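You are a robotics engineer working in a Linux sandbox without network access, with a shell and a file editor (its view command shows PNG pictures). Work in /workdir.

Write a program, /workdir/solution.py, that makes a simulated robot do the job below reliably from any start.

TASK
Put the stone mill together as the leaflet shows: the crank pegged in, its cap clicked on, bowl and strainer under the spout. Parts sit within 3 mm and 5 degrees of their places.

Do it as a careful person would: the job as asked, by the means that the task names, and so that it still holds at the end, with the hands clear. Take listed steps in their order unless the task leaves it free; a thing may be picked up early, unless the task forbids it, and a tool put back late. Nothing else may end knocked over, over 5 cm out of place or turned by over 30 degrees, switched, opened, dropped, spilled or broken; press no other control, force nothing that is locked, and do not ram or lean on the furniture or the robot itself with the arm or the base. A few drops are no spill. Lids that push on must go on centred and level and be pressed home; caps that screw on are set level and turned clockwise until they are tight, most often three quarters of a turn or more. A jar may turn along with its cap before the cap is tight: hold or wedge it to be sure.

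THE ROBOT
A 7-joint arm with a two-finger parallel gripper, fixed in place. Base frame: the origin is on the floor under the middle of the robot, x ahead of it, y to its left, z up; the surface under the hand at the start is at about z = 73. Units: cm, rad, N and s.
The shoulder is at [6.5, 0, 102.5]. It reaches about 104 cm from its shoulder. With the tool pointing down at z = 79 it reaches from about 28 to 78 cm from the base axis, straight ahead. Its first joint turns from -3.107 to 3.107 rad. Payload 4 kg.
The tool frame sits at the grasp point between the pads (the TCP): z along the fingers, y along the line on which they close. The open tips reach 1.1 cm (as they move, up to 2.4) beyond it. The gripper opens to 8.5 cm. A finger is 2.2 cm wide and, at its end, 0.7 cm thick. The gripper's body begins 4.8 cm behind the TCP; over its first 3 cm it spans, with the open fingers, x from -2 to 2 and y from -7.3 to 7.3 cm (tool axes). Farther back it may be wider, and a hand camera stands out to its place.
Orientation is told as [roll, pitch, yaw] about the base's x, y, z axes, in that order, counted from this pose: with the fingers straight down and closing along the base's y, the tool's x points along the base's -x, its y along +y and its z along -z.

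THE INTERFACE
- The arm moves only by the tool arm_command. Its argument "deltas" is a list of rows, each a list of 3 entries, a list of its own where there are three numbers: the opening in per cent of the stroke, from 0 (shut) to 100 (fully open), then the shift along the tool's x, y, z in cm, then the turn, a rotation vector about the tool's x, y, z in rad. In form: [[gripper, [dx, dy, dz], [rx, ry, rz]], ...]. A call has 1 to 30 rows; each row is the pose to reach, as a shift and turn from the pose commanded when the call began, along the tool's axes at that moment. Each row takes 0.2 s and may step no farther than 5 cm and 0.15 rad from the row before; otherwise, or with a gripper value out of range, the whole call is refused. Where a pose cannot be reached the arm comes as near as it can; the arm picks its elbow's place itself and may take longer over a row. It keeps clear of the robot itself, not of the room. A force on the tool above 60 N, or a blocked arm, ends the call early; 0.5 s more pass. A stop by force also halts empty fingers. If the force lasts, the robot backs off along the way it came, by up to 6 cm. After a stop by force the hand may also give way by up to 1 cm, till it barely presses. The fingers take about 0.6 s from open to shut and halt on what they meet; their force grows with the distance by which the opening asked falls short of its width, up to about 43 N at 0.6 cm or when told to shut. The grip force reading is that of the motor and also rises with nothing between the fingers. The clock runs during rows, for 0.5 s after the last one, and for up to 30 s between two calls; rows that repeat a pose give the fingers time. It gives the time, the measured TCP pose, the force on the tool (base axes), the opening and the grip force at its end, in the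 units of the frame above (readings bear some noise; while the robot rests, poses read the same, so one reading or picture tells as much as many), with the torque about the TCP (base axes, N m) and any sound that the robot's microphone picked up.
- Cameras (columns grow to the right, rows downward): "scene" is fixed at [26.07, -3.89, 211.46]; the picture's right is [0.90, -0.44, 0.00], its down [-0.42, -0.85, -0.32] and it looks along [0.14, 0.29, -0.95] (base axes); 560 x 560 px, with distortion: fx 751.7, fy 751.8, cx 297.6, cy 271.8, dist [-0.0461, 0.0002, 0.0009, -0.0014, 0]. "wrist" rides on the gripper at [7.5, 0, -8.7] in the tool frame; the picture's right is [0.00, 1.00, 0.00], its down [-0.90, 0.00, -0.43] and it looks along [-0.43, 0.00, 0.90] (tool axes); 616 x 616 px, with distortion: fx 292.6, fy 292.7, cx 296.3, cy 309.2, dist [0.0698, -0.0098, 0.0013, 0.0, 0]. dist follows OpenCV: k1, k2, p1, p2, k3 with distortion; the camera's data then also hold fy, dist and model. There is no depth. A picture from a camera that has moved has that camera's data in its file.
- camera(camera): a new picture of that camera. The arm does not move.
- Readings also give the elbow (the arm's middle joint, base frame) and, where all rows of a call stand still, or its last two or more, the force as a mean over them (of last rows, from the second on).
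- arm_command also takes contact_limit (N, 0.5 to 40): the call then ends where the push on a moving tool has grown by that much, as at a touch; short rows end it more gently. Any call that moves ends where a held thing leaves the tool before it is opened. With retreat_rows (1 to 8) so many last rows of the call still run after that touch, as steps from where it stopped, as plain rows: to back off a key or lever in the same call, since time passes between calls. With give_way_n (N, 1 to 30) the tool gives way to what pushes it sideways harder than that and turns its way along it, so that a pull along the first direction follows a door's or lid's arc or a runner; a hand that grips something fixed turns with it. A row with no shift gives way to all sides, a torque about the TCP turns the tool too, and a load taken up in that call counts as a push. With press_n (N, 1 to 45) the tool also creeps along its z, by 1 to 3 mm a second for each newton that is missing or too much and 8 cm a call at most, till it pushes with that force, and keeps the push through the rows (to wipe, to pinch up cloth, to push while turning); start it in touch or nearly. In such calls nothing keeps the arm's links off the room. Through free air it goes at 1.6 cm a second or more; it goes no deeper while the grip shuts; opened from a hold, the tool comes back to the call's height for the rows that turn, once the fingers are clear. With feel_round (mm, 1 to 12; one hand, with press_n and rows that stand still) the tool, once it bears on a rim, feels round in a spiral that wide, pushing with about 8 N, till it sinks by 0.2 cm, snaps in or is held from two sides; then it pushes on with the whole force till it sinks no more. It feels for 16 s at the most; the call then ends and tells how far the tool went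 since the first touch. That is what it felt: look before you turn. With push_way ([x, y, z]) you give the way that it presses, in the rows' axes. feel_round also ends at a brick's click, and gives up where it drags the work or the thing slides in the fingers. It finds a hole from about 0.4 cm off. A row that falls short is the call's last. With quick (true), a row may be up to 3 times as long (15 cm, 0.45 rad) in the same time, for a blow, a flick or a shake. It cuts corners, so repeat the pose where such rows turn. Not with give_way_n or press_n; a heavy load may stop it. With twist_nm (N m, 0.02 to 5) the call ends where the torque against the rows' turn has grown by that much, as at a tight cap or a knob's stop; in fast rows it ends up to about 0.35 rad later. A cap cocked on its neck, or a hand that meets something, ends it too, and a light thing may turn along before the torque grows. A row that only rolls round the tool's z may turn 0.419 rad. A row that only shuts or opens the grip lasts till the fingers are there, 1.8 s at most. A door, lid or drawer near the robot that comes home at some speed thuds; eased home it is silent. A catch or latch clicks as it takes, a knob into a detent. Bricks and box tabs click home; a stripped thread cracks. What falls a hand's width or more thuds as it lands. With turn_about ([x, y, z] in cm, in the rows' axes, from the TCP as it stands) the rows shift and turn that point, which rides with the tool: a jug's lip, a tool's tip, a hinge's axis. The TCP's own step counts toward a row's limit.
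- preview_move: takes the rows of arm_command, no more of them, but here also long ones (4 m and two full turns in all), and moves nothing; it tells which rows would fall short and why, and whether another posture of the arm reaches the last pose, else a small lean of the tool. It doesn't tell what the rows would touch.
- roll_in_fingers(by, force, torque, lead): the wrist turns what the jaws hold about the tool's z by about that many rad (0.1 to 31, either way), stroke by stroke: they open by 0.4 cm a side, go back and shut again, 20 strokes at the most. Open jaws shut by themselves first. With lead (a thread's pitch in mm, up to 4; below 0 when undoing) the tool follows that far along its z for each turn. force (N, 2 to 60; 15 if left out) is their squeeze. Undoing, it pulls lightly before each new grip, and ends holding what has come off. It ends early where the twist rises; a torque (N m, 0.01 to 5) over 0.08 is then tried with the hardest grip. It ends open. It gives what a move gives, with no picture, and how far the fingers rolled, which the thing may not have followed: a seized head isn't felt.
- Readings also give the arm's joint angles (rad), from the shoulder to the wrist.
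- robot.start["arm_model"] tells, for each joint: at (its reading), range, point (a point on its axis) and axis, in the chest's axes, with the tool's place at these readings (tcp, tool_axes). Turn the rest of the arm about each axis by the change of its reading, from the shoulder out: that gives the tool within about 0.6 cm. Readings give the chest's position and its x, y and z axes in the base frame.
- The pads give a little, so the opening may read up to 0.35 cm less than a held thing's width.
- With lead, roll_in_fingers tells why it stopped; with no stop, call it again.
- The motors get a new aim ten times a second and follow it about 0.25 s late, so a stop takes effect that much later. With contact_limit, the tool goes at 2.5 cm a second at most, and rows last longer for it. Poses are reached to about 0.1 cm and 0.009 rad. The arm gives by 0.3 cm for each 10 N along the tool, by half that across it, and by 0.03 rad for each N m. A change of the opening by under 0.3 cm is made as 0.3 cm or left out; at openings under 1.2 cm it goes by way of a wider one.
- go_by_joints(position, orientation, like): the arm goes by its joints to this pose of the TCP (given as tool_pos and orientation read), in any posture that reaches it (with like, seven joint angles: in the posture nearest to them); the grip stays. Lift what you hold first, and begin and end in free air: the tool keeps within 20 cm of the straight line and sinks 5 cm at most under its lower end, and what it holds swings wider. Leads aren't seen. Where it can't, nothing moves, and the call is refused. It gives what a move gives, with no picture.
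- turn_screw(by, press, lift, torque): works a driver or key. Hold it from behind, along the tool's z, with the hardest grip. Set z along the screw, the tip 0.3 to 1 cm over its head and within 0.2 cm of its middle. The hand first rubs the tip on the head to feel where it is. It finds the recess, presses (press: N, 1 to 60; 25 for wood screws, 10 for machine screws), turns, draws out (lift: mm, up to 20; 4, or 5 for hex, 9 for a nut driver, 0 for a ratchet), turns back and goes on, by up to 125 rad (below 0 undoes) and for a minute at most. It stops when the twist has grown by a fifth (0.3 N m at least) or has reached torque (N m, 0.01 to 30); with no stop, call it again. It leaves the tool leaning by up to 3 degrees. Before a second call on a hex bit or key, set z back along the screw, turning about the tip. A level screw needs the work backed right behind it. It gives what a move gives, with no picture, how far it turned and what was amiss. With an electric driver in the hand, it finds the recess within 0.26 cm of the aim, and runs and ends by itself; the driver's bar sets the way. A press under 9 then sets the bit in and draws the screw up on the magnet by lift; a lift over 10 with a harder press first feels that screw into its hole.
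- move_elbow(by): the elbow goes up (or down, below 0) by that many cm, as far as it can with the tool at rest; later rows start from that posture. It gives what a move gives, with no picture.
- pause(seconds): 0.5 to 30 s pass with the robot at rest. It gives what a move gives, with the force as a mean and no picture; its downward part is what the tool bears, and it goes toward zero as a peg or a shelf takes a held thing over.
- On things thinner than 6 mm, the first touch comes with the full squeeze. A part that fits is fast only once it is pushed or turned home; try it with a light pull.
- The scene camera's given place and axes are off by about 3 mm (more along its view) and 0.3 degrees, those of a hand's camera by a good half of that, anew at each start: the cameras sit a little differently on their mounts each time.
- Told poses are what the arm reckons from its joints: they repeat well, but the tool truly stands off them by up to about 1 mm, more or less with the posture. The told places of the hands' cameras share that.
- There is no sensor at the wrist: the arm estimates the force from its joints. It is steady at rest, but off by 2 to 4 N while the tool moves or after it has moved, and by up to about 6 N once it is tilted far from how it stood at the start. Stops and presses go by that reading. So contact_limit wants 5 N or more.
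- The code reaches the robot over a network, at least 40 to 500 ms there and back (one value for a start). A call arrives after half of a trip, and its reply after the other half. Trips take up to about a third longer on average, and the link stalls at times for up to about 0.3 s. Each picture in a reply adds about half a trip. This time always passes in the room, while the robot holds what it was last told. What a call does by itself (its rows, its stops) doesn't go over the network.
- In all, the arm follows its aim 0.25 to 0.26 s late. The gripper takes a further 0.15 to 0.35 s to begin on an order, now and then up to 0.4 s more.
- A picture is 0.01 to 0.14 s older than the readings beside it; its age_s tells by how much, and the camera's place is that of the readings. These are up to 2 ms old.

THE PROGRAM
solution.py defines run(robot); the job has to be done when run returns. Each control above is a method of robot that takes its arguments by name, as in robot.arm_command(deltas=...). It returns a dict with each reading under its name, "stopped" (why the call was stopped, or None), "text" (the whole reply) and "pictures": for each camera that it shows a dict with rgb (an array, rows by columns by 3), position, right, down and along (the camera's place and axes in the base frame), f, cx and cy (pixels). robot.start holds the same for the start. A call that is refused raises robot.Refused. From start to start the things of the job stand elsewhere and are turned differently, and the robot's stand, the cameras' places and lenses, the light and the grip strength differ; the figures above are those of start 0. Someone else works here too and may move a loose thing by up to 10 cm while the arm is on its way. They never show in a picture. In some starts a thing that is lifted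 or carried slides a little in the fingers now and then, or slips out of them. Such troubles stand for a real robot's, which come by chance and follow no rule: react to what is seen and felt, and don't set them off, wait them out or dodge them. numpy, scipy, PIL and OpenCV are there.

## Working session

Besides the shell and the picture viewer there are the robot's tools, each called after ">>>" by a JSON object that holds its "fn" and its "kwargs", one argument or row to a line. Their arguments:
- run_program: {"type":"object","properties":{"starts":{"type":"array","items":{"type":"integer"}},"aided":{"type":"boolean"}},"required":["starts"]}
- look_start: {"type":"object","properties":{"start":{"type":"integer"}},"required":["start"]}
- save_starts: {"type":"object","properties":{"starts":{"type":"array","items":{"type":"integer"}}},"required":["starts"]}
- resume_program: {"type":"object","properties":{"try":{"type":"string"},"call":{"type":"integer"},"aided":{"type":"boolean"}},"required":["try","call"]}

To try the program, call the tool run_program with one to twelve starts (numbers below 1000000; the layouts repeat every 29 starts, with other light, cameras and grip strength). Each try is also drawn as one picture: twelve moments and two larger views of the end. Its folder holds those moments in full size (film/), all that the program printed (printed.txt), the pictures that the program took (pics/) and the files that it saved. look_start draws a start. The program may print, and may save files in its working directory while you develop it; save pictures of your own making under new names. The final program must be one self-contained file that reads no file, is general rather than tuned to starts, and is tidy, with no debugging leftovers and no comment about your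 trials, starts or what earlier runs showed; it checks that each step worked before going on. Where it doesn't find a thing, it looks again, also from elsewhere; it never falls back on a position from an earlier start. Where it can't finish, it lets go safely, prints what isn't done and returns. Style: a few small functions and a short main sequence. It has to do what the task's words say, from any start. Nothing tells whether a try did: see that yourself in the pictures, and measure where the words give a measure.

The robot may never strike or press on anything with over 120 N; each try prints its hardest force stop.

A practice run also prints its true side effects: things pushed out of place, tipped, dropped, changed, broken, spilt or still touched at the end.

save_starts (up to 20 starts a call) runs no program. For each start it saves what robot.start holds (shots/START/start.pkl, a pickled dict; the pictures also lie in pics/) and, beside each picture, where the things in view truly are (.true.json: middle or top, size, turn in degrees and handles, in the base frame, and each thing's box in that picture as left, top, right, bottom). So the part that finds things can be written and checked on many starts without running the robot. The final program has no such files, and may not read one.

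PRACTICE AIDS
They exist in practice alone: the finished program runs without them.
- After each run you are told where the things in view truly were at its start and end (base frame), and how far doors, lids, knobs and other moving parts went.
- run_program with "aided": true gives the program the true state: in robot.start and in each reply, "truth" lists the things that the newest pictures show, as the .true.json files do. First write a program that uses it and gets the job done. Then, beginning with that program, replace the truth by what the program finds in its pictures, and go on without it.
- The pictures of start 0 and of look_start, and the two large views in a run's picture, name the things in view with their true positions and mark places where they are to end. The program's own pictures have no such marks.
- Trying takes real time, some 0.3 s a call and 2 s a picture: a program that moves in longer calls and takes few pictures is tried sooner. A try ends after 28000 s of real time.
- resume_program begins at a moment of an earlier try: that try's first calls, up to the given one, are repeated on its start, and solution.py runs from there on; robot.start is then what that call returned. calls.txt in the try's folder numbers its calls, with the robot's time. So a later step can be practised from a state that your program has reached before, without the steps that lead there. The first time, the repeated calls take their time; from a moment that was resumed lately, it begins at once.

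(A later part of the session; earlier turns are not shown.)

```bash
cd /workdir && cat src/g_steps.py
```

```text
# ---------------------------------------------------------------- looking round

def travel(arm, bench, goal, name=None):
    """Goes to the goal over everything, with the named part in the fingers if there is one."""
    points = list(gripper_points(round(arm.width if arm.held else arm.opening, 1)))
    if arm.held:
        points.append(arm.held(corners(name)[::3]))
    relief = bench.relief(without=name if arm.held else None)
    if not arm.follow(route(bench, relief, arm.pose, goal, np.vstack(points), 1.2 if name == "stone" else 3.0)):
        raise Trouble("the arm was stopped on its way")


def overhead(arm, bench, azimuth, radius, z):
    """The tool pose in which the wrist camera looks straight down from about this place."""
    spot = SHOULDER * X + np.clip(radius, 32, 72) * heading(azimuth) + UP * z
    along = bench.table.R @ Y * np.sign(bench.table.inv()(spot)[1])
    spot -= along * max(0, 17 - bench.inboard(spot))
    tool = hand([0, 0, 0], to_polar(Pose(spot))[1], np.radians(25))
    tool += spot - tool(arm.mount.p)
    return tool + UP * max(0, bench.relief().sunk(tool(np.vstack(gripper_points(OPEN))), 2.0) + 5)


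def look_from(arm, bench, places, name=None):
    views = []
    for place in places:
        travel(arm, bench, overhead(arm, bench, *place), name)
        views.append(arm.look())
    return views


def survey_places(bench, round_number):
    """Camera places over the whole work area; they differ from round to round."""
    turn, out = 0.2 * np.sin(2 * round_number), 6 * (round_number % 3)
    return [(bench.azimuth + turn + aside, radius + out, 117) for aside, radius in
            ((0.6, 36), (0, 36), (-0.6, 36), (-0.35, 58), (0.3, 58))]


def survey(arm, bench):
    """Finds the table, the wrist camera's true place and every thing of the job."""
    eye = eye_of(arm.robot.start["pictures"]["scene"])
    bench.azimuth = to_polar(eye * Pose(UP * (TABLE - eye.p[2]) / eye.R[2, 2]))[1] + 0.1
    places, shots = survey_places(bench, 0), []
    with suppress(arm.robot.Refused):
        arm.swing(overhead(arm, bench, *places[0]))
    for place in places[:3]:
        travel(arm, bench, overhead(arm, bench, *place))
        shots.append((arm.picture(), arm.pose))
    arm.mount = calibrate([picture for picture, _ in shots], arm.mount, arm.width)
    views = [View(picture, tool, arm.mount, arm.width) for picture, tool in shots]
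    bench.table, bench.half_length = find_table(views)
    views += look_from(arm, bench, places[3:])
    rounds = iter(range(1, 4))
    for name in ("bed", "block", "strainer", "stone", "bowl", "hopper", "crank", "spindle",
                 "grip", "bush", "cap", "peg", "pin"):
        while (match := detect(bench, views, name)).score < FOUND:
            number = next(rounds, None)
            if number is None:
                raise Failure("the %s was not found" % name)
            views += look_from(arm, bench, survey_places(bench, number))
        bench.poses[name] = match.pose
    bench.seats["bed"] = bench.poses["bed"]
    bench.ground = map_clutter(bench, views)


def search(arm, bench, name, holding=None):
    """Finds a thing again: round where it last was, then ever more widely."""
    near, views = bench.poses[name](middle(name)), []
    radius, azimuth = to_polar(Pose(near))[:2]
    rounds = [[(azimuth + aside / radius, radius + out, TABLE + 37) for aside, out in ((-8, -10), (0, 2), (8, -10))]]
    for number, places in enumerate(rounds + [survey_places(bench, k) for k in range(3)]):
        views += look_from(arm, bench, places, holding)
        match = detect(bench, views, name, *((near, 22) if number == 0 else ()))
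        for part in PARTS:
            if part.name == name and part.parent in bench.seats:
                match = best_of([match] + [each for each in [in_place(bench, views, part)] if each.score > LIKELY])
        if match.score > (LIKELY if number == 0 else FOUND):
            return bench.move(name, match.pose)
    raise Failure("the %s was not found again" % name)


# ---------------------------------------------------------------- measuring at close range

# How far each part of the mill may be shifted and turned from its seat.
PLAY = {"bed": [0.15, 0.15, 0.06, 0.001, 0.001, 0.005], "stone": [0.05, 0.05, 0.05, 0.002, 0.002, 0.05],
        "crank": [0.15, 0.15, 0.05, 0.005, 0.005, 0.02], "spindle": [0.05, 0.05, 0.03, 0.01, 0.01, 0]}


def measure_mill(bench, view, name):
    """Measures the bed and each part on it up to the named one. Tells whether that one was seen."""
    pose = bench.seats[name]
    if name != "bed":
        measure_mill(bench, view, PARENTS[name])
        pose = bench.poses[PARENTS[name]] * pose
    if name == "stone":
        pose = pose * upright([0, 0, 0], bench.poses[name].yaw - pose.yaw)
    match = judge([view], name, pose, bench.solids(without=name), PLAY.get(name, [0.07, 0.07, 0.03, 0, 0, 0]),
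                  (4, 3, 2, 2) if name == "bed" else (8, 5, 3, 2, 2))
    bench.move(name, match.pose if match.score > FOUND else pose)
    return match.score > FOUND


def measure_held(arm, bench, view, part):
    """Measures how the part sits in the fingers, where it may have slid."""
    pads = view.tool(UP * (tip_reach(part.width) - 1))
    x, y, z = view.tool.R.T

    def attempt(shift, turn):
        pose = (view.tool * arm.held).turned(turn * y, pads) + shift
        slack = [np.r_[move, 0, 0, 0] for move in (0.15 * x, 0.05 * y, 0.15 * z)]
        slack += [np.r_[np.cross(axis, pose.p - pads), axis] for axis in (0.01 * x, 0.04 * y, 0.01 * z)]
        return judge([view], part.name, pose, bench.solids(without=part.name), slack)

    match = attempt(0 * z, 0)
    if match.score < LIKELY:
        slid = best_of(attempt(along * z + across * x, turn) for along, across, turn in
                       ((0.5, 0, 0), (1, 0, 0), (-0.5, 0, 0), (0, 0.5, 0), (0, -0.5, 0),
                        (0, 0, 0.15), (0, 0, -0.15), (0.3, 0, 0.3), (0.3, 0, -0.3)))
        match = slid if slid.score > match.score + 0.05 else match
    if match.score > FOUND / 2:
        arm.held = view.tool.inv() * match.pose
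    bench.poses[part.name] = view.tool * arm.held
    return match.score > FOUND / 2


def in_place(bench, views, part):
    """Fits a part in its place, which it may fall short of."""
    place = bench.place_of(part)
    slack = [np.r_[move, 0, 0, 0] for move in (0.04 * X, 0.04 * Y, 0.04 * UP, 0.3 * place.R @ part.way)]
    slack += [np.r_[0, 0, 0, turn] for turn in (0.01 * X, 0.01 * Y, 0.03 * UP)]
    return best_of(judge(views, part.name, place + place.R @ part.way * -short, bench.solids(without=part.name), slack)
                   for short in (0, 0.6))


def misfit(bench, part):
    """How far a part is short of its place, beside it, and tilted or turned from it."""
    pose, place = bench.poses[part.name], bench.place_of(part)
    offs = [place.inv() * each for each in equivalents(part.name, pose, flips=True)]
    off = min(offs, key=lambda each: each.tilt)
    angle = off.tilt if part.name in ROUND else np.linalg.norm(turn_of(off.R))
    return -off.p @ part.way, np.linalg.norm(np.cross(off.p, part.way)), angle


def entered(bench, part):
    short, beside, _ = misfit(bench, part)
    return short < part.depth - 0.3 and beside < 0.4 and bench.poses[part.name].R[2, 2] ** 2 > 0.98


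def seated(bench, part):
    short, beside, angle = misfit(bench, part)
    return short < 0.28 and beside < 0.3 and angle < 0.075 and (part.name != "cap" or bench.clicked)


# ---------------------------------------------------------------- handling parts

def make_plan(bench, part):
    relief = bench.relief(without=part.name)
    plan = plan_mounting(bench, relief, part)
    if part.name == "stone" and not entered(bench, part):
        lifting = overload(plan.pose * plan.grasp) + 1 if plan.pose else np.inf
        if lifting > DRAGGING + 1:
            plan = cheapest([plan._replace(cost=lifting), plan_dragging(bench, relief, part)])
    elif plan.cost == np.inf and part.waist:
        plan = plan_righting(bench, relief, part)
    if plan.cost == np.inf:
        raise Trouble("the fingers cannot get at it")
    return plan


def over(plan, name, room):
    """The plan's grasp, raised till the finger tips are this far above the part."""
    tool = plan.pose * plan.grasp
    tips = tool(gripper_points(round(plan.width, 1))[0])[:, 2].min()
    return within_reach(tool + UP * (plan.pose(corners(name))[:, 2].max() + room - tips))


def approach(arm, bench, part):
    """Hovers over the part, measures it, and returns the plan for it as it lies."""
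    for _ in range(3):
        plan = make_plan(bench, part)
        arm.opening = OPEN
        travel(arm, bench, over(plan, part.name, 2.5))
        views = [arm.look()]
        match = refit(bench, views, part.name, plan.pose, 0.5)
        if match.score < LIKELY:
            match = best_of([match] + [refit(bench, views, part.name, plan.pose + 0.8 * heading(a), 0.5) for a in around(6)])
        if match.score < FOUND:
            raise Trouble("it is not where it was")
        bench.poses[part.name] = match.pose
        if apart(part.name, match.pose, plan.pose) < 0.8:
            return plan._replace(pose=match.pose)
    raise Trouble("it could not be measured")


def lower_onto(arm, plan, name, shift):
    """Brings the open fingers down round the part. Returns how far above the planned grasp they stopped."""
    goal = plan.pose * plan.grasp + shift
    arm.opening = opening_for(plan.width)
    arm.line(over(plan, name, 0.6) + shift)
    if not arm.line(goal, 0.4, contact_limit=10):
        arm.line(arm.pose + UP * 0.15)
    short = arm.pose.p[2] - goal.p[2]
    if short > (1.0 if name == "stone" else 0.5):
        raise Trouble("the fingers met something")
    return short


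def take(arm, part, plan):
    """Grips the part. One finger takes the stone by its feed hole."""
    goal, shift = plan.pose * plan.grasp, plan.pose.R @ X * -0.52 * (part.name == "stone")
    arm.line(goal + UP * lower_onto(arm, plan, part.name, shift))
    arm.grip(0)
    if abs(arm.width - plan.width) > 0.5:
        raise Trouble("the fingers did not close on it")
    arm.held = Pose([*goal.p[:2], arm.pose.p[2]], goal.R).inv() * plan.pose


def drag(arm, bench, plan):
    lower_onto(arm, plan, "stone", 0 * UP)
    arm.line(arm.pose + (plan.target + 1.4 * unit(plan.target)), 0.4, contact_limit=30)
    bench.poses["stone"] = plan.pose + plan.target
    arm.line(arm.pose + -unit(plan.target))


def release(arm, bench, part):
    """Opens the fingers and lifts them off the part."""
    pose = bench.poses[part.name] = arm.pose * arm.held if arm.held else bench.poses[part.name]
    in_feed_hole = arm.held and part.name == "stone"
    arm.grip(arm.width + 1.4)
    if in_feed_hole:
        arm.line(arm.pose + pose.R @ X * -0.52)
    arm.line(within_reach(arm.pose + UP * 5))


def set_down(arm, bench, part, target):
    travel(arm, bench, target * arm.held.inv() + UP * 2, part.name)
    measure_held(arm, bench, arm.look(), part)
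    goal = target * arm.held.inv()
    arm.line(goal + UP * 0.5)
    arm.line(goal + UP * -0.25, 0.1, contact_limit=5)
    release(arm, bench, part)
    bench.poses[part.name] = target


def standing_off(bench, part, gap):
    """The shift from a part's place to where it is this far from going in. Bowl and strainer clear the spout."""
    outward = bench.poses["bed"].R @ X * (2 + gap) * (part.name in DISHES)
    return outward - bench.poses[part.parent].R @ part.way * (part.depth + gap)


def carry_to_mill(arm, bench, part):
    """Brings the held part near its place. Tells whether the mill is seen where it was."""
    place = best_place(bench, bench.relief(without=part.name), part, arm.held.inv())
    if not place.pose:
        raise Trouble("it cannot go in as it is held")
    travel(arm, bench, place.pose * arm.held.inv() + standing_off(bench, part, 2), part.name)
    bench.poses[part.name] = arm.pose * arm.held
    return measure_mill(bench, arm.look(), "bed")


def aim(arm, bench, part):
    """Measures the held part and the mill. Returns the tool pose at which the part is in its place."""
    view = arm.look()
    if not measure_held(arm, bench, view, part):
        raise Trouble("it is not in the fingers as it should be")
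    measure_mill(bench, view, part.parent)
    pose, place = bench.poses[part.name], bench.place_of(part)
    if part.name in ROUND + ("stone",):
        place = place * upright([0, 0, 0], (place.inv() * pose).yaw)
    return place * arm.held.inv()


def push_in(arm, bench, part, goal):
    """Pushes the held part toward its place and tells whether it got there."""
    way = bench.poses[part.parent].R @ part.way
    arm.line(goal + way * 0.3, 0.15, contact_limit=5 if part.name in DISHES else 8)
    if part.name not in DISHES:
        if (goal.p - arm.pose.p) @ way > 0.3:
            arm.press(way, 12, 2)
        if (goal.p - arm.pose.p) @ way > max(part.depth - 0.6, 0.4):
            arm.press(way, 10, 2, feel_round=4)
            arm.line(Pose(goal.p + way * (way @ (arm.pose.p - goal.p)), goal.R), 0.15, contact_limit=8)
    measure_held(arm, bench, arm.look(), part)
    return misfit(bench, part)[0] < 0.4


def turn_home(arm, bench, part):
    """Turns the held stone on its pin till its socket faces away from the spout."""
    for _ in range(3):
        pose = bench.poses["stone"]
        angle = wrap(bench.poses["bed"].yaw - pose.yaw)
        if abs(angle) < 0.01:
            return
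        if abs(to_polar(arm.pose)[5] + angle) > np.pi:
            angle -= 2 * np.pi * np.sign(angle)
        arm.follow([arm.pose.turned(UP * turn, pose.p) for turn in np.linspace(0, angle, int(abs(angle) / 0.07) + 3)])
        measure_held(arm, bench, arm.look(), part)


def click_cap(arm, bench):
    """Presses the cap ever harder until it is heard to snap on, then eases off."""
    start = arm.pose
    for force in (14, 20, 26, 32, 38):
        arm.press(-UP, force, 2)
        if re.search("snap|click", arm.reply["text"]):
            bench.clicked = True
            break
    arm.line(start + UP * 0.15, 0.3)


def insert(arm, bench, part):
    """Carries the held part to the mill and puts it in."""
    if not carry_to_mill(arm, bench, part):
        search(arm, bench, "bed", part.name)
        bench.seats["bed"] = bench.poses["bed"]
        carry_to_mill(arm, bench, part)
    for _ in range(3):
        for _ in range(4):
            before, goal = arm.pose, aim(arm, bench, part)
            arm.line(within_reach(goal + standing_off(bench, part, 0.5)))
            if np.linalg.norm(arm.pose.p - before.p) < 0.2:
                break
        mouth = goal + bench.poses[part.parent].R @ part.way * -(part.depth + 0.4)
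        arm.line(mouth)
        if push_in(arm, bench, part, goal):
            return
        arm.line(mouth, 0.5)
    raise Trouble("it does not go in")


def handle(arm, bench, part):
    """Does the next thing that brings a part nearer to its place."""
    plan = approach(arm, bench, part)
    if part.name == "stone" and plan.target is not None:
        return drag(arm, bench, plan)
    take(arm, part, plan)
    if plan.target is not None:
        return set_down(arm, bench, part, plan.target)
    if entered(bench, part):
        push_in(arm, bench, part, aim(arm, bench, part))
    else:
        arm.line(within_reach(arm.pose + UP * 2.5), 0.6)
        insert(arm, bench, part)
    if part.name == "stone":
        turn_home(arm, bench, part)
    if part.name == "cap":
        click_cap(arm, bench)
    release(arm, bench, part)
    arm.grip(OPEN)
    view = arm.look()
    measure_mill(bench, view, part.parent)
    match = in_place(bench, [view], part)
    if match.score < FOUND:
        raise Trouble("it is not in its place")
    bench.poses[part.name] = match.pose


def let_go(arm, bench, part):
    """Frees the hand; a part still in it is first set down in an open place."""
    if arm.held:
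        relief = bench.relief(without=part.name)
        holding = [Plan(0, None, arm.held.inv(), arm.width)]
        plan = cheapest(ways_down(bench, relief, holding, resting_poses(part.name)[:1],
                                  free_spots(bench, relief, arm.pose.p)))
        if plan.target:
            with suppress(Trouble):
                set_down(arm, bench, part, plan.target)
    release(arm, bench, part)
    arm.grip(OPEN)


def mount(arm, bench, part):
    lost = False
    for _ in range(14):
        try:
            if lost:
                search(arm, bench, part.name)
                lost = False
            if not seated(bench, part):
                handle(arm, bench, part)
            if seated(bench, part):
                return bench.settle(part)
        except (Trouble, arm.robot.Refused) as trouble:
            print("%s: %s" % (part.name, trouble))
            let_go(arm, bench, part)
            lost = True
    raise Failure("the %s could not be put in its place" % part.name)


def run(robot):
    arm, bench = Arm(robot), Bench()
    try:
        survey(arm, bench)
        for part in PARTS:
            mount(arm, bench, part)
        print("The mill is put together.")
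    except (Failure, Trouble, robot.Refused) as failure:
        print("Stopped, as %s. Not done: %s." % (failure, ", ".join(p.name for p in PARTS if p.name not in bench.seats)))
```

```bash
cd /workdir && cat dev/logged.py dev/inject.py dev/build.sh dev/lg.sh dev/snap.py dev/sub.py; cat dev/draw.py | head -60
```

```text
import time as _time
SHORT={'mill bed':'bed','bronze bush':'bush','pivot pin':'pin','upper millstone':'stone','crank arm':'crank','locking peg':'peg','crank spindle':'spindle','crank grip':'grip','bean hopper':'hopper','soy milk bowl':'bowl','strainer':'strainer','spindle cap':'cap','peg block':'block'}
LOG=[]; IMS=[]; TRUE={}; ARM=[]; VIEWS=[]
def note(*a): LOG.append('%5.0f '%(ARM[0].reply['time_s'] if ARM else 0)+' '.join(('%.2f'%x if isinstance(x,float) else str(x)) for x in a))
def terr(n,pose):
    t=TRUE.get(n)
    if not t or pose is None: return ''
    return 'err %s tilt %d'%(pose(middle(n))-t['centre'],t['tilt'])+(' yaw %.0f'%np.degrees(wrap(pose.yaw-np.radians(t['yaw']))) if n not in ROUND else '')
KNOWN=('time_s','tool_pos','orientation','ft_force','ft_torque','grip_width','gripper_force','joint angles','elbow','chest position','chest axes',"joints allow a turn about the tool's z of",'truth','mean force','stops so far')
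_note=Arm.note
def anote(self,reply):
    ARM[:]=[self]; self.reply=reply
    odd=[re.sub(r'(\d\.\d\d)\d+',r'\1',l)[:150] for l in reply['text'].split('\n') if l and not l.startswith(KNOWN) and 'picture' not in l and '.png' not in l]
    odd=[l.replace('the force on the tool changed by as much as was asked','contact').split('; the commanded')[0] for l in odd]
    if odd and reply['time_s']>0: note('    !',odd,'F',np.array(reply['ft_force']),'z %.1f'%reply['tool_pos'][2],'w',reply['grip_width'])
    _note(self,reply)
Arm.note=anote
class Spy:
    def __init__(s,r): s.r=r
    def __getattr__(s,k): return getattr(s.r,k)
    def camera(s,**k):
        reply=s.r.camera(**k)
        for t in reply.get('truth') or []:
            if t['name'] in SHORT: TRUE[SHORT[t['name']]]=t
        return reply
def wrapfn(name,after):
    f=globals()[name]
    def g(*a,**k):
        r=f(*a,**k); after(r,*a,**k); return r
    globals()[name]=g
def pic(view,n,pose,bench,label):
    if pose is not None: IMS.append(show(view,SHAPES[n],pose,220,bench.solids(without=n),'%s %s %.0f'%(label,n,ARM[0].reply['time_s'])))
LAST={}
wrapfn('judge',lambda r,views,n,*a,**k: LAST.__setitem__(n,max(r.score,LAST.get(n,0))))
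def score(n): return 's%.2f'%LAST.pop(n,-1)
def nearest(views,pose): return min(views,key=lambda v:np.linalg.norm(v.project(pose.p)-[300,220]))
def a_detect(r,bench,views,n,*a):
    LAST.clear()
    if r.score<.6 or len(views)!=5 or r.pose.tilt>.05: note('detect',n,r.pose,r.score,terr(n,r.pose)); r.pose and pic(nearest(views,r.pose),n,r.pose,bench,'det')
wrapfn('detect',a_detect)
def a_refit(r,bench,views,n,pose,shift):
    if len(views)==1 and shift==.5 and (r.score>.45 or LAST.get('v') is not views): LAST.clear(); LAST['v']=views; note('  hover',n,r.pose,r.score,'moved %.2f'%apart(n,pose,r.pose),terr(n,r.pose)); pic(views[0],n,r.pose,bench,'hov')
wrapfn('refit',a_refit)
wrapfn('make_plan',lambda r,bench,part: note('plan',part.name,r.cost,'lean %.0f'%np.degrees(np.pi-(r.pose*r.grasp).tilt),'target',r.target,'q',np.array(ARM[0].reply['joint angles'])))
def a_take(r,arm,part,plan): note('  took',part.name,'w',arm.width,'short %.2f'%(arm.pose.p-(plan.pose*plan.grasp).p)[2]); LAST['held']=arm.held
wrapfn('take',a_take)
def a_held(r,arm,bench,view,part):
    d=LAST.get('held',arm.held); LAST['held']=arm.held; n=part.name
    note('  held',n,score(n),'slid',arm.held(UP*part.tips)-d(UP*part.tips),np.degrees(turn_of(arm.held.R@d.R.T)).round(1),'misfit',np.array(misfit(bench,part)) if part.parent in bench.poses else '',terr(n,bench.poses[n])); pic(view,n,bench.poses[n],bench,'held')
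wrapfn('measure_held',a_held)
MILL=[]
def a_mill(r,bench,view,n): MILL.append(n+' '+score(n)+(' '+terr(n,bench.poses[n]) if TRUE else ''))
wrapfn('measure_mill',a_mill)
_aim=aim
def aim(*a):
    try: return _aim(*a)
    finally: note('    mill',' | '.join(MILL)); MILL.clear()
wrapfn('push_in',lambda r,arm,bench,part,goal: note('  pushed',part.name,r,'left %.2f'%((goal.p-arm.pose.p)@bench.poses[part.parent].R@part.way),'F',np.array(arm.reply['ft_force'])))
def a_place(r,bench,views,part):
    n=part.name; old=bench.poses[n]; bench.poses[n]=r.pose; note('  in_place',n,r.score,'misfit',np.array(misfit(bench,part)),terr(n,r.pose),' | '.join(MILL)); bench.poses[n]=old; MILL.clear(); LAST.clear(); pic(nearest(views,r.pose),n,r.pose,bench,'in')
wrapfn('in_place',a_place)
wrapfn('click_cap',lambda r,arm,bench: note('  clicked',bench.clicked))
import pickle as _pickle
BENCH=[]; LOOKS=[]
_binit=Bench.__init__
def binit(self): _binit(self); BENCH[:]=[self]
Bench.__init__=binit
def flat(p): return p and (p.p,p.R)
_picture=Arm.picture
def apicture(self):
    r=_picture(self); b=BENCH[0]
    LOOKS.append(dict(t=self.reply['time_s'],tool=flat(self.pose),width=self.width,held=flat(self.held),poses={n:flat(p) for n,p in b.poses.items()},seats={n:flat(p) for n,p in b.seats.items()},true=dict(TRUE)))
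    return r
Arm.picture=apicture
_print=print
def print(*a): note('##',*a); _print('%.0f'%ARM[0].reply['time_s'],*a)
_run=run
def run(robot):
    t0=_time.process_time()
    try: _run(Spy(robot))
    finally:
        note('cpu',_time.process_time()-t0)
        b=BENCH[0]; _pickle.dump(dict(looks=LOOKS,mount=flat(ARM[0].mount),table=flat(b.table),half=b.half_length,azimuth=b.azimuth,ground=b.ground.astype('f2'),poses={n:flat(p) for n,p in b.poses.items()}),open('looks.pkl','wb'))
        open('log.txt','w').write('\n'.join(LOG)+'\n')
        for k in range(0,len(IMS),40): cv2.imwrite('dbg%d.png'%(k//40),tile(IMS[k:k+40],8))
_insert=insert
def insert(arm,bench,part):
    if part.name in DROP:
        h,lean=DROP.pop(part.name); spot=free_spots(bench,bench.relief(without=part.name),arm.pose.p)[0]
        travel(arm,bench,hand(spot+UP*(h+4),to_polar(Pose(spot))[1]+(spot[0]*7%2-1),np.radians(lean)),part.name)
        arm.grip(OPEN); bench.poses[part.name]=Pose(spot)
        raise Trouble('injected drop')
    _insert(arm,bench,part)
#!/bin/bash
cd /workdir; cat src/*.py dev/draw.py dev/logged.py > solution.py
if [ -n "$1" ]; then cat dev/inject.py >> solution.py; echo "$1" >> solution.py; fi
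python3 -m py_compile solution.py
#!/bin/bash
# lg.sh RUN T0 T1 [regex]
awk -v a=$2 -v b=$3 '$1>=a && $1<=b' /workdir/runs/$1/log.txt | grep -E "${4:-.}" | sed -E 's/ +/ /g; s/tilt 0 //g; s/yaw -?0( |$)//g; s/0\.([0-9])/.\1/g; s/stopped in row/row/; s/the tool went since the first touch/went/' | cut -c1-${W:-210}
from data import *
def snap(run,t=None):
    """(bench, views up to time t, last look record)"""
    D=pickle.load(open(f'/workdir/runs/{run}/looks.pkl','rb')); files=sorted(glob.glob(f'/workdir/runs/{run}/pics/*_wrist.png'),key=lambda f:int(os.path.basename(f).split('_')[0]))[1:]
    L=[(l,f) for l,f in zip(D['looks'],files) if t is None or l['t']<=t+.6]
    b=Bench(); b.table=Pose(*D['table']); b.half_length=D['half']; b.azimuth=D['azimuth']; b.ground=D['ground'].astype('f4'); l=L[-1][0]
    b.poses={n:Pose(*p) for n,p in l['poses'].items()}; b.seats={n:Pose(*p) for n,p in l.get('seats',{}).items()}
    def view(k):
        l,f=L[k]; d=json.load(open(f[:-4]+'.json')); d['rgb']=cv2.imread(f)[:,:,::-1]
        return View(d,Pose(*l['tool']),Pose(*D['mount']),l['width'])
    return b,view,l
def sub(f,a,b):
    import glob
    f=glob.glob('/workdir/src/%s_*.py'%f)[0] if len(f)==1 else f
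    s=open(f).read(); assert s.count(a)==1,(f,a,s.count(a)); open(f,'w').write(s.replace(a,b))
def show(view,shape,pose,size=420,others=(),label=''):
    a,n,_=outline(view,shape,pose,others); uv=view.project(pose(a))
    allp=view.project(pose(np.vstack([s.points for s in shape.solids]))).clip(0,len(view.rgb))
    c=(allp.max(0)+allp.min(0))/2; z=min(7,size/((allp.max(0)-allp.min(0)).max()+36))
    M=np.array([[z,0,size/2-c[0]*z],[0,z,size/2-c[1]*z]]); im=cv2.warpAffine(np.clip(view.rgb[:,:,::-1]*1.2,0,255).astype('u1'),M,(size,size),flags=cv2.INTER_CUBIC)
    for q in uv*z+M[:,2]: cv2.circle(im,tuple(np.round(q*8).astype(int)),6,(255,0,255),-1,cv2.LINE_AA,3)
    cv2.putText(im,label,(4,16),0,.5,(0,255,255),1,cv2.LINE_AA)
    return im
def tile(ims,n=4):
    ims=list(ims)+[ims[0]*0]*(-len(ims)%n); return np.vstack([np.hstack(ims[i:i+n]) for i in range(0,len(ims),n)])
Pose.__repr__=lambda s:'(%.2f %.2f %.2f yaw %.1f tilt %.1f)'%(*s.p,np.degrees(s.yaw),np.degrees(s.tilt))
np.set_printoptions(precision=2,suppress=True,linewidth=170)
```

```bash
cd /workdir && dev/lg.sh 018_start34 200 480 | cut -c1-220 | head -150
```

```text
 205 held crank s.64 slid [0. 0. 0.] [0. 0. 0.] misfit [4.5 .1 .02] err [-.05 .01 -.02] tilt 1 
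 205 mill bed s.00 err [ .12 .13 -.05] | bed s.29 err [.08 .12 0. ] | bed s.25 err [.08 .12 0. ] | stone s.00 err [.16 .12 .18] yaw 1
 208 held crank s.85 slid [ .11 -.01 .15] [-.1 3.4 .3] misfit [3.38 .04 .05] err [ .06 .02 -.05] tilt 2 yaw -1
 208 mill bed s.31 err [.1 .1 .01] | stone s.00 err [.18 .11 .18] yaw 1
 213 ! ['row 10: contact'] F [ 1.6 -1.4 -1.5] z 89.9 w 2.59
 215 held crank s.77 slid [-.01 -.01 .02] [-.1 .6 .2] misfit [2.22 .32 .02] err [ .01 .08 -.1 ] tilt 2 yaw -1
 215 pushed crank False left 2.19 F [11. 5.5 .4]
 217 held crank s.82 slid [ 0. 0. -.01] [-0. .1 .1] misfit [2.61 .35 .01] err [ .04 .11 -.06] tilt 3 yaw -1
 217 mill bed s.32 err [.08 .14 .01] | stone s.00 err [.37 .35 .19] 
 219 held crank s.81 slid [-0. -.01 .04] [-0. .3 0. ] misfit [3.14 .02 .01] err [ .04 .1 -.09] tilt 3 
 219 mill bed s.27 err [.08 .12 0. ] | stone s.00 err [.36 .32 .18] 
 224 ! ['row 11: contact'] F [ 2.8 -.2 0. ] z 9.0 w 2.59
 244 ! ['went: [.23, -.39, -.71]'] F [ 3.1 5. -1.3] z 89.3 w 2.59
 246 held crank s.72 slid [ .03 .02 -.08] [ 0. -2.5 -.1] misfit [2.11 .27 .04] err [ .07 .03 -.21] tilt 7 
 246 pushed crank False left 2.13 F [ 6.4 5.2 -2.2]
 247 held crank s.67 slid [ .01 .01 -.1 ] [ 0. -1.1 -.1] misfit [2.78 .29 .07] err [ .03 .06 -.13] tilt 7 
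 247 mill bed s.30 err [.18 .09 .02] | stone s.00 err [.26 .4 .2 ] yaw 2
 249 held crank s.77 slid [.02 0. .01] [-0. .4 -0. ] misfit [3.28 .05 .01] err [-0. .09 -.07] tilt 3 
 249 mill bed s.35 err [.13 .11 .01] | stone s.00 err [.22 .42 .19] yaw 2
 254 ! ['row 10: contact'] F [ 1.5 -2.2 -1.4] z 89.8 w 2.59
 257 held crank s.75 slid [-.01 -0. .01] [-0. -.2 0. ] misfit [2.19 .25 .01] err [ .02 .1 -.08] tilt 3 yaw -1
 257 pushed crank False left 2.18 F [1.2 6.7 1. ]
 258 ## crank: it does not go in
 264 held crank s.70 slid [ .01 0. -.04] [ 0. -1. -.1] misfit [-15.58 27.9 .07] err [ .05 .04 -.05] tilt 3 
 268 ! ['row 9: contact'] F [ 1.5 -.2 .8] z 75.7 w 2.59
 283 detect crank (41.15 49.21 73.06 yaw -134.5 tilt .1) .81 err [.05 .21 .01] yaw 1
 283 in_place crank .00 misfit [0. 0. 0.] err [28.34 -8.51 14.1 ] yaw -3 
 283 plan crank 4.07 lean 20 target None q [ 1.03 .18 -.06 1.96 .02 .56 -.02]
 295 hover crank (41.15 49.13 73.11 yaw -134.7 tilt .1) .81 moved .11 err [.06 .13 .06] 
 302 took crank w 2.59 short .04
 320 detect bed (64.46 35.99 72.99 yaw -136.9 tilt .3) .71 err [ .16 .12 -.01] 
 326 held crank s.60 slid [0. 0. 0.] [0. 0. 0.] misfit [4.66 .02 .01] err [.06 .06 .15] 
 326 mill bed s.00 err [.18 .12 0. ] | bed s.27 err [ .16 .12 -.01] | bed s.00 err [ .16 .12 -.01] | stone s.00 err [.26 .31 .17] yaw 2
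 330 held crank s.78 slid [-.03 -.01 .1 ] [-.1 1.5 .1] misfit [3.11 .12 .02] err [ .1 .12 -.05] tilt 1 
 330 mill bed s.36 err [.18 .08 0. ] | stone s.00 err [.27 .28 .18] yaw 2
 335 ! ['row 12: contact'] F [ 3.1 .3 -.7] z 9.2 w 2.59
 348 ! ['went: [-1.86, -2.07, -.29]', 'row 10: it sank and bears again, or is held from two sides'] F [ 2.8 -.2 -1.7] z 89.9 w 2.59
 349 held crank s.67 slid [-.02 -.01 .06] [-0. .8 .1] misfit [-.39 .23 .02] err [ .06 .11 -.03] tilt 1 
 349 pushed crank True left -.41 F [ 3.6 1.3 -3.9]
 354 in_place crank .80 misfit [-.25 .05 .02] err [.14 .15 .19] tilt 1 bed s.89 err [ .1 .09 -.01] | stone s.38 err [.18 .37 .17] yaw -1
 354 plan peg .84 lean 10 target None q [ .55 1. -.02 .59 -.04 1.23 .19]
 361 hover peg (31.74 56.20 72.99 yaw 66.5 tilt .2) 1.00 moved .17 err [.04 .09 .03] tilt 0
 367 took peg w 1.57 short -.01
 375 held peg s.99 slid [-.15 .02 -.07] [-.2 -.4 -0. ] misfit [5.03 .08 .01] err [.09 .09 .02] tilt 2
 375 mill bed s.93 err [ .09 .1 -.04] | bed s.92 err [ .09 .1 -.04] | stone s.39 err [.15 .33 .19] yaw 1
 377 held peg s.94 slid [-.01 .01 .01] [-.2 .1 -0. ] misfit [3.63 .02 .01] err [.14 .11 .07] tilt 2
 377 mill bed s.89 err [ .13 .11 -.04] | stone s.19 err [.23 .4 .14] yaw 1
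 383 ! ['row 12: contact'] F [ .9 -.9 -1. ] z 95.9 w 1.57
 402 ! ['went: [.26, -.19, -.31]'] F [-.9 1.6 7.1] z 95.5 w 1.57
 404 held peg s1.00 slid [-.12 -.03 -.11] [ .2 -.1 0. ] misfit [2.74 .2 0. ] err [ .01 -.01 -.26] tilt 2
 404 pushed peg False left 2.65 F [.6 .5 8.2]
 405 held peg s1.00 slid [ .01 -.01 -.02] [.1 .4 0. ] misfit [2.87 .37 .01] err [ .03 .04 -.23] tilt 2
 405 mill bed s.97 err [ .11 .11 -.03] | stone s.28 err [.21 .31 .15] yaw 1
 407 held peg s.98 slid [ .01 0. -.01] [ .1 -0. 0. ] misfit [3.63 .07 0. ] err [ .03 .02 -.16] tilt 1
 407 mill bed s.94 err [ .11 .1 -.02] | stone s.43 err [.17 .24 .19] yaw 2
 413 ! ['row 12: contact'] F [ .8 .1 -.5] z 95.5 w 1.57
 432 ! ['went: [.05, -.18, -.27]'] F [ 3.1 -2.5 8.4] z 95.2 w 1.57
 433 held peg s.78 slid [-.1 -.01 -.11] [ .1 -0. 0. ] misfit [2.53 .03 0. ] err [-.1 -.1 -.33] tilt 1
 433 pushed peg False left 2.45 F [ 2.2 -2.4 8.4]
 435 held peg s.83 slid [ 0. 0. -.01] [0. .2 0. ] misfit [2.78 .5 .01] err [-.13 -.1 -.38] tilt 0
 435 mill bed s.92 err [ .11 .11 -.01] | stone s.57 err [.15 .27 .2 ] yaw 3
 436 held peg s.94 slid [ .03 -0. -.02] [-0. 1.7 0. ] misfit [3.64 .13 .02] err [-.13 -.1 -.3 ] tilt 1
 436 mill bed s.93 err [ .1 .09 -.04] | stone s.53 err [.14 .24 .19] yaw 3
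 443 ! ['row 13: contact'] F [-.1 -2.2 0. ] z 95.2 w 1.57
 462 ! ['went: [-.02, .07, -.31]'] F [ 1.7 -6. 8.9] z 94.9 w 1.57
 463 held peg s.75 slid [-.12 -.01 -.12] [ 0. -.2 0. ] misfit [2.37 .21 .01] err [-.25 -.14 -.5 ] tilt 1
 463 pushed peg False left 2.26 F [ 4.4 -2.1 8. ]
 465 ## peg: it does not go in
 469 held peg s.81 slid [ .03 .01 -.03] [-.1 2.5 -0. ] misfit [-11.98 28.01 .05] err [-.19 -.13 -.53] tilt 1
```

```bash
cd /workdir && dev/lg.sh 018_start34 0 204 | cut -c1-200 | head -90; ls runs/018_start34
```

```text
 23 plan bush .33 lean 0 target None q [ 1.39 .28 .31 1.58 -.13 .85 .1 ]
 52 hover bush (31.87 4.27 72.95 yaw 55.8 tilt .2) .81 moved .23 err [ .07 .07 -.05] tilt 0
 58 took bush w 1.92 short -.05
 65 held bush s.86 slid [-.05 .01 -.01] [-.1 -.2 0. ] misfit [3.48 .22 .01] err [ .02 .01 -.04] tilt 1
 65 mill bed s.92 err [ .02 .06 -.03] | bed s.93 err [ .02 .06 -.03] 
 68 held bush s.86 slid [-.01 0. .01] [0. .1 0. ] misfit [1.88 .03 0. ] err [ .01 -0. -.05] tilt 0
 68 mill bed s.92 err [-.01 .06 -.01] 
 72 ! ['row 10: contact'] F [-1.4 -.9 1.6] z 88.5 w 1.92
 75 held bush s.91 slid [-0. -.01 -0. ] [-0. .2 0. ] misfit [.02 .04 0. ] err [.04 .03 .02] tilt 0
 75 pushed bush True left .02 F [-5.1 -5.8 12.3]
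 80 in_place bush .77 misfit [-.06 .01 0. ] err [ .03 .03 -.12] bed s.88 err [ .01 .09 -.06] 
 80 plan pin .42 lean 0 target None q [ .63 1.08 .36 .5 -.32 1.58 .14]
 87 hover pin (25.48 38.11 73.30 yaw 65.9 tilt .2) .66 moved .21 err [ .07 .01 -.1 ] tilt 0
 93 took pin w .99 short .02
 101 held pin s.80 slid [-.14 -.02 -.08] [ .1 -.5 0. ] misfit [4.28 .12 .01] err [.02 .06 .06] tilt 0
 101 mill bed s.92 err [ 0. .08 -.03] | bed s.91 err [ .01 .07 -.03] | bush s.66 err [ .03 .03 -.03] tilt 0
 103 held pin s.76 slid [.01 0. .02] [-0. .3 -0. ] misfit [2.64 .08 .01] err [.08 0. .01] tilt 1
 103 mill bed s.93 err [ .02 .04 -.05] | bush s.98 err [ .05 -.01 -.05] tilt 0
 110 held pin s.73 slid [.02 .01 .02] [ 0. .3 -0. ] misfit [.01 .11 .01] err [ .11 .06 -.04] tilt 0
 110 pushed pin True left .04 F [-.9 -3.3 3.2]
 116 in_place pin .73 misfit [-.11 0. 0. ] err [ .07 .03 -.14] bed s.92 err [ .01 .06 -.03] | bush s.96 err [ .07 .03 -.03] tilt 0
 116 plan stone 8.41 lean 0 target None q [ .62 1.08 .33 .46 -.28 1.62 .16]
 121 hover stone (39.76 48.32 73.02 yaw -85.1 tilt .2) .97 moved .25 err [.06 .01 .02] 
 127 took stone w 7.17 short .32
 139 held stone s.83 slid [-.06 .02 .03] [ .9 -.2 -.4] misfit [5.13 .13 2.63] err [-.01 .05 -.02] yaw -1
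 139 mill bed s.88 err [-.09 .03 -.05] | bed s.89 err [-.08 .03 -.05] 
 141 held stone s.86 slid [ .01 -0. -0. ] [ .3 0. -0. ] misfit [3.44 .02 2.63] err [ .06 -.03 -.01] yaw -1
 141 mill bed s.87 err [-.11 .01 -.07] 
 150 ! ['row 27: contact'] F [ 2.8 .5 -6.9] z 89.8 w 7.17
 150 held stone s.77 slid [0. 0. 0.] [.1 0. 0. ] misfit [.12 .07 2.63] err [.03 .02 .05] yaw -1
 150 pushed stone True left .13 F [ 2.8 .5 -6.9]
 160 held stone s.70 slid [-.03 -0. .01] [ .2 -.3 -0. ] misfit [.08 .19 .01] err [.14 0. .01] 
 166 in_place stone .72 misfit [.18 .05 .03] err [.2 .03 .14] yaw 1 bed s.83 err [ .13 .02 -.05] 
 166 plan crank 5.16 lean 20 target None q [ .61 1.13 .41 .29 -.37 1.71 -1.32]
 174 hover crank (41.68 19.87 72.93 yaw -108.1 tilt .1) .89 moved .27 err [-.02 -.03 -.12] 
 180 took crank w 2.59 short .01
 199 detect bed (64.48 35.98 73.00 yaw -137.0 tilt .2) .74 err [.08 .12 0. ] 
calls.txt
dbg0.png
dbg1.png
dbg2.png
film
film.png
log.txt
looks.pkl
pics
printed.txt
solution.py
```

```bash
cd /workdir && dev/lg.sh 018_start34 465 900 | cut -c1-200 | head -120
```

```text
 465 ## peg: it does not go in
 469 held peg s.81 slid [ .03 .01 -.03] [-.1 2.5 -0. ] misfit [-11.98 28.01 .05] err [-.19 -.13 -.53] tilt 1
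 489 detect peg (41.29 49.39 73.01 yaw .0 tilt .1) 1.00 err [.09 .19 .05] tilt 0
 489 in_place peg .00 misfit [0. 0. 0.] err [ 25.66 -1.75 14.34] 
 489 plan peg .81 lean 10 target None q [ .92 .19 -.19 1.96 .09 .56 -.08]
 493 hover peg (41.30 49.32 73.01 yaw 47.2 tilt .3) .97 moved .09 err [.1 .11 .05] tilt 0
 499 took peg w 1.57 short -.05
 505 held peg s.93 slid [-.11 .01 -.02] [-.1 -.4 -0. ] misfit [5.12 .21 0. ] err [ .14 .07 -.03] tilt 1
 505 mill bed s.92 err [ .15 .13 -.03] | bed s.95 err [ .14 .12 -.03] | stone s.51 err [.21 .26 .18] yaw 3
 507 held peg s.99 slid [-.02 -0. .02] [-.1 .2 -0. ] misfit [3.52 .02 0. ] err [.1 .03 .06] tilt 1
 507 mill bed s.95 err [ .1 .1 -.01] | stone s.68 err [.18 .25 .21] yaw 3
 509 held peg s.99 slid [-.02 -0. .02] [-.1 .2 -0. ] misfit [3.61 0. .01] err [ .06 .09 -.03] tilt 1
 509 mill bed s.93 err [ .14 .1 -.02] | stone s.35 err [.21 .25 .2 ] yaw 3
 514 ! ['row 11: contact'] F [ 1.7 .3 -.7] z 95.9 w 1.57
 534 ! ['went: [.04, -.12, -.32]'] F [ 1.3 -1.5 9.3] z 95.5 w 1.57
 535 held peg s.97 slid [-.11 -.01 -.15] [0. .1 0. ] misfit [2.66 .08 0. ] err [-.06 -.07 -.19] tilt 2
 535 pushed peg False left 2.53 F [ 4.6 -.7 7.7]
 537 held peg s.99 slid [ .02 -.01 -.02] [.1 .5 0. ] misfit [2.84 .49 .01] err [-.08 .03 -.21] tilt 1
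 537 mill bed s.94 err [ .13 .1 -.02] | stone s.52 err [.2 .26 .18] yaw 3
 538 held peg s.99 slid [ .04 .01 -.02] [ 0. 2.3 -0. ] misfit [3.6 .15 .04] err [-.04 -.01 -.17] tilt 2
 538 mill bed s.96 err [ .11 .11 -.03] | stone s.70 err [.18 .25 .19] yaw 2
 544 ! ['row 12: contact'] F [ 2. -1.5 .4] z 95.5 w 1.57
 563 ! ['went: [-.57, -.28, -1.56]', 'row 10: it sank and bears again, or is held from two sides'] F [ 1.8 -.9 1.6] z 94.0 w 1.57
 565 held peg s.99 slid [-.09 -0. -.1 ] [ 0. -0. 0.] misfit [1.24 .17 .01] err [-.06 -.05 -.32] tilt 1
 565 pushed peg False left 1.15 F [-4.1 -4.2 2.1]
 567 held peg s.99 slid [ 0. -0. -.01] [ .1 -0. 0. ] misfit [3.61 .06 .01] err [-.07 .01 -.35] tilt 2
 567 mill bed s.94 err [ .15 .1 -.03] | stone s.74 err [.16 .06 .1 ] yaw 1
 569 held peg s.99 slid [ .05 -0. -.03] [0. 2.3 0. ] misfit [3.64 .23 .04] err [-.01 .05 -.31] tilt 2
 569 mill bed s.98 err [ .14 .09 -.03] | stone s.68 err [.15 .04 .11] 
 575 ! ['row 11: contact'] F [-.3 -.3 2.1] z 95.2 w 1.57
 578 held peg s.82 slid [-.01 0. -.01] [0. 0. 0.] misfit [.36 .07 0. ] err [ 0. .04 -.28] tilt 6
 578 pushed peg True left .36 F [-4.6 -4.1 8. ]
 584 in_place peg 1.00 misfit [.2 .02 0. ] err [.12 .06 .02] bed s.95 err [ .1 .12 -.05] | stone s.83 err [.1 .09 .06] 
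 584 plan spindle 1.88 lean 20 target None q [ .63 1.09 .49 .29 -.43 1.65 -.01]
 590 hover spindle (31.62 32.37 73.50 yaw -22.0 tilt .4) 1.00 moved .16 err [ .13 .05 -.15] tilt 0
 597 took spindle w 1.22 short .09
 605 held spindle s.81 slid [-.08 .01 -.07] [-.1 .5 -0. ] misfit [3.89 .06 .01] err [ .05 .05 -.09] tilt 1
 605 mill bed s.79 err [.1 .05 .01] | bed s.80 err [.11 .05 .01] | stone s.00 err [ .11 -.05 .18] | crank s.99 err [ .13 -.01 .2 ] tilt 1 yaw 1
 608 held spindle s.84 slid [0. 0. .01] [-.1 0. -0. ] misfit [2.21 .05 0. ] err [ .15 .08 -.11] tilt 1
 608 mill bed s.76 err [.14 .09 0. ] | stone s.00 err [ .13 -.02 .18] | crank s.86 err [.18 .02 .19] tilt 1 yaw 1
 614 ! ['row 14: contact'] F [-1. -1.5 0. ] z 95.0 w 1.22
 616 held spindle s.85 slid [ .04 -0. .05] [-.1 -.9 -0. ] misfit [-.47 .37 .01] err [ .11 .08 -.09] tilt 2
 616 pushed spindle True left -.44 F [ 1. -.8 1.7]
 622 in_place spindle .68 misfit [-.09 .02 0. ] err [.02 .09 .1 ] tilt 1 bed s.81 err [ .1 .09 -0. ] | stone s.39 err [-.01 -.1 .18] yaw -1 | crank s.89 err [.09 .12 .19] tilt 1 
 622 plan grip 3.16 lean 30 target None q [ .66 1.03 .41 .47 -.4 1.33 .16]
 631 hover grip (46.78 38.05 72.99 yaw -49.8 tilt .1) .94 moved .22 err [ .17 .05 -.01] tilt 0
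 638 took grip w 2.53 short .01
 648 held grip s.67 slid [-.05 -0. -.01] [-0. -.1 -0. ] misfit [7.8 .11 .01] err [.1 .13 .08] tilt 1
 648 mill bed s.36 err [ .18 .12 -.01] | bed s.46 err [ .14 .11 -.01] | stone s.33 err [ .04 -.1 .17] yaw -1 | crank s.64 err [-.05 -0. .18] tilt 1 | spindle s.00 err [-.15 -0. .17] tilt 1
 651 held grip s.66 slid [-.02 -0. .01] [-0. -.3 -0. ] misfit [6.36 .06 .01] err [.13 .1 .03] tilt 1
 651 mill bed s.53 err [ .18 .15 -.01] | stone s.53 err [ .08 -.05 .17] yaw -1 | crank s.68 err [.11 .14 .18] tilt 1 | spindle s.00 err [.01 .13 .17] tilt 1
 653 held grip s.64 slid [ .01 0. -.02] [ 0. -.2 0. ] misfit [6.35 .05 0. ] err [.13 .14 .03] tilt 1
 653 mill bed s.38 err [ .2 .15 -.01] | stone s.12 err [ .1 -.06 .17] yaw -1 | crank s.79 err [0. .04 .18] tilt 1 | spindle s.00 err [-.1 .04 .17] tilt 1
 655 held grip s.68 slid [-0. -0. -.01] [-0. -.1 -0. ] misfit [6.37 .04 .01] err [.13 .12 .04] tilt 1
 655 mill bed s.48 err [ .17 .11 -.01] | stone s.29 err [ .07 -.09 .17] yaw -1 | crank s.82 err [.06 .09 .18] tilt 1 | spindle s.00 err [-.04 .08 .17] tilt 1
 668 held grip s.87 slid [-.01 0. 0. ] [-0. -.2 0. ] misfit [-.1 .17 0. ] err [.1 .1 .07] tilt 1
 668 pushed grip True left -.09 F [ .3 -2.6 1.7]
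 673 in_place grip .88 misfit [.11 .03 .01] err [.03 .08 .29] tilt 1 bed s.97 err [ .1 .11 -0. ] | stone s.43 err [-.01 -.09 .17] yaw -1 | crank s.93 err [.04 .09 .19] tilt 1 | spindle s1.00 err [.08 
 673 plan cap 2.41 lean 20 target None q [ .67 .83 .29 .93 -.39 .9 .36]
 679 hover cap (67.91 12.33 72.98 yaw 17.9 tilt .5) 1.00 moved .11 err [.11 .03 .03] tilt 0
 685 took cap w 2.21 short -.04
 692 held cap s.85 slid [-.09 -.01 -.02] [ 0. -.2 0. ] misfit [2.92 .11 .01] err [ .06 .1 -.01] tilt 0
 692 mill bed s.83 err [.12 .06 0. ] | bed s.79 err [.12 .08 0. ] | stone s.54 err [ .01 -.1 .18] yaw -1 | crank s.68 err [.13 .1 .19] tilt 1 | spindle s.00 err [ .03 -.01 .18] tilt 1
 695 held cap s.89 slid [-.02 0. .02] [0. .1 0. ] misfit [1.18 .07 0. ] err [ .06 .05 -.04] tilt 0
 695 mill bed s.81 err [ .13 .09 -0. ] | stone s.46 err [ .03 -.11 .17] yaw -1 | crank s.87 err [.15 .15 .19] tilt 1 | spindle s.00 err [.05 .03 .18] tilt 1
 701 held cap s.85 slid [-.01 0. .02] [0. .2 0. ] misfit [-.08 .14 .01] err [ .1 .11 -.11] tilt 0
 701 pushed cap True left -.06 F [ 1.3 -1.6 3.9]
 704 ! ['heard: snap'] F [ 1.4 -1.4 12. ] z 96.8 w 2.21
 705 clicked True
 710 in_place cap 1.00 misfit [-.39 .03 0. ] err [ .01 .01 -.33] tilt 1 bed s.85 err [ .13 .1 -.01] | stone s.48 err [ .01 -.07 .16] | crank s.98 err [.11 .07 .18] tilt 1 yaw 1 | spindle s.00 err [.1 
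 710 plan hopper .17 lean 0 target None q [ .67 1.06 .43 .29 -.34 1.47 -.09]
 718 hover hopper (23.41 27.43 72.97 yaw 54.0 tilt .3) .81 moved .15 err [ .02 .04 -.03] tilt 0
 725 took hopper w 5.38 short .05
 732 held hopper s.56 slid [-.09 .01 .01] [-0. .2 0. ] misfit [3.14 .13 .01] err [ .04 .01 -0. ] tilt 1
 732 mill bed s.95 err [ .1 .08 -.03] | bed s.96 err [ .1 .08 -.03] | stone s.84 err [ .04 -.02 .09] yaw -1
 736 held hopper s.59 slid [-0. -0. 0.] [-0. .1 0. ] misfit [1.66 .09 .01] err [ .04 0. -.04] tilt 0
 736 mill bed s.93 err [ .1 .08 -.03] | stone s.79 err [ .05 -.04 .11] 
 743 held hopper s.70 slid [ .01 0. -.01] [ 0. -0. 0.] misfit [-.13 .1 0. ] err [ .07 .07 -.02] tilt 0
 743 pushed hopper True left -.14 F [ .2 -.4 2.1]
 747 in_place hopper .96 misfit [-.19 .05 .01] err [ .07 .06 -.08] bed s.94 err [ .14 .12 -.05] | stone s.77 err [ .06 -.02 .11] 
 747 plan bowl .52 lean 9 target None q [ .63 .99 .4 .47 -.33 1.71 -.01]
 752 hover bowl (73.84 18.53 73.03 yaw -2.6 tilt .4) .99 moved .10 err [.14 .02 .03] tilt 0
 759 took bowl w .58 short .02
 765 held bowl s.84 slid [-.04 .08 .17] [-.3 -.7 -0. ] misfit [2.34 3.92 .02] err [ .12 .15 -.11] tilt 2
 765 mill bed s.66 err [ .16 -.01 -.02] | bed s.73 err [ .16 .02 -.04] 
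 767 held bowl s.82 slid [ .03 .03 -.02] [.1 .2 0. ] misfit [1. 2.51 .01] err [ .15 .05 -.08] tilt 1
 767 mill bed s.69 err [ .16 .03 -.04] 
 773 ! ['row 9: contact'] F [1.5 1.3 .2] z 79.3 w .58
 773 held bowl s.67 slid [-.03 -.03 -.05] [ 0. -.1 -0. ] misfit [-.03 .21 .01] err [ .13 .12 -.02] tilt 0
 773 pushed bowl True left -.12 F [1.5 1.3 .2]
 777 in_place bowl .87 misfit [.04 .1 .02] err [.12 .05 .09] bed s.64 err [ .22 -.01 -0. ] 
 777 plan strainer .97 lean 0 target None q [ .56 .69 .36 1.63 -.52 .87 .02]
 788 hover strainer (52.88 3.40 73.05 yaw -15.6 tilt .1) .92 moved .28 err [ .02 -0. .12] yaw -1
 794 took strainer w 1.60 short -.01
 804 held strainer s.95 slid [.03 0. .03] [ .3 -.2 .1] misfit [4.11 3.83 .01] err [ .08 .07 -.01] 
 804 mill bed s1.00 err [.16 .04 .01] | bed s1.00 err [.16 .04 0. ] | bowl s1.00 err [.03 .05 .08] tilt 0
 807 held strainer s.96 slid [-0. 0. -0.] [.2 .1 .1] misfit [2.55 2.48 .01] err [.02 .05 .01] 
 807 mill bed s1.00 err [.13 .03 .01] | bowl s1.00 err [.02 .07 .1 ] tilt 0
 815 ! ['row 20: contact'] F [-.3 1.1 -.4] z 8.9 w 1.60
 815 held strainer s.95 slid [-.01 .01 -0. ] [.1 .4 .1] misfit [.01 .06 .01] err [ .01 .1 -.03] 
 815 pushed strainer True left .01 F [-.3 1.1 -.4]
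 820 in_place strainer .90 misfit [.03 .07 0. ] err [.01 .12 .09] bed s.60 err [ .17 .07 -0. ] | bowl s.06 err [.08 .12 .09] tilt 0
 820 ## The mill is put together.
 820 cpu 109.91
```

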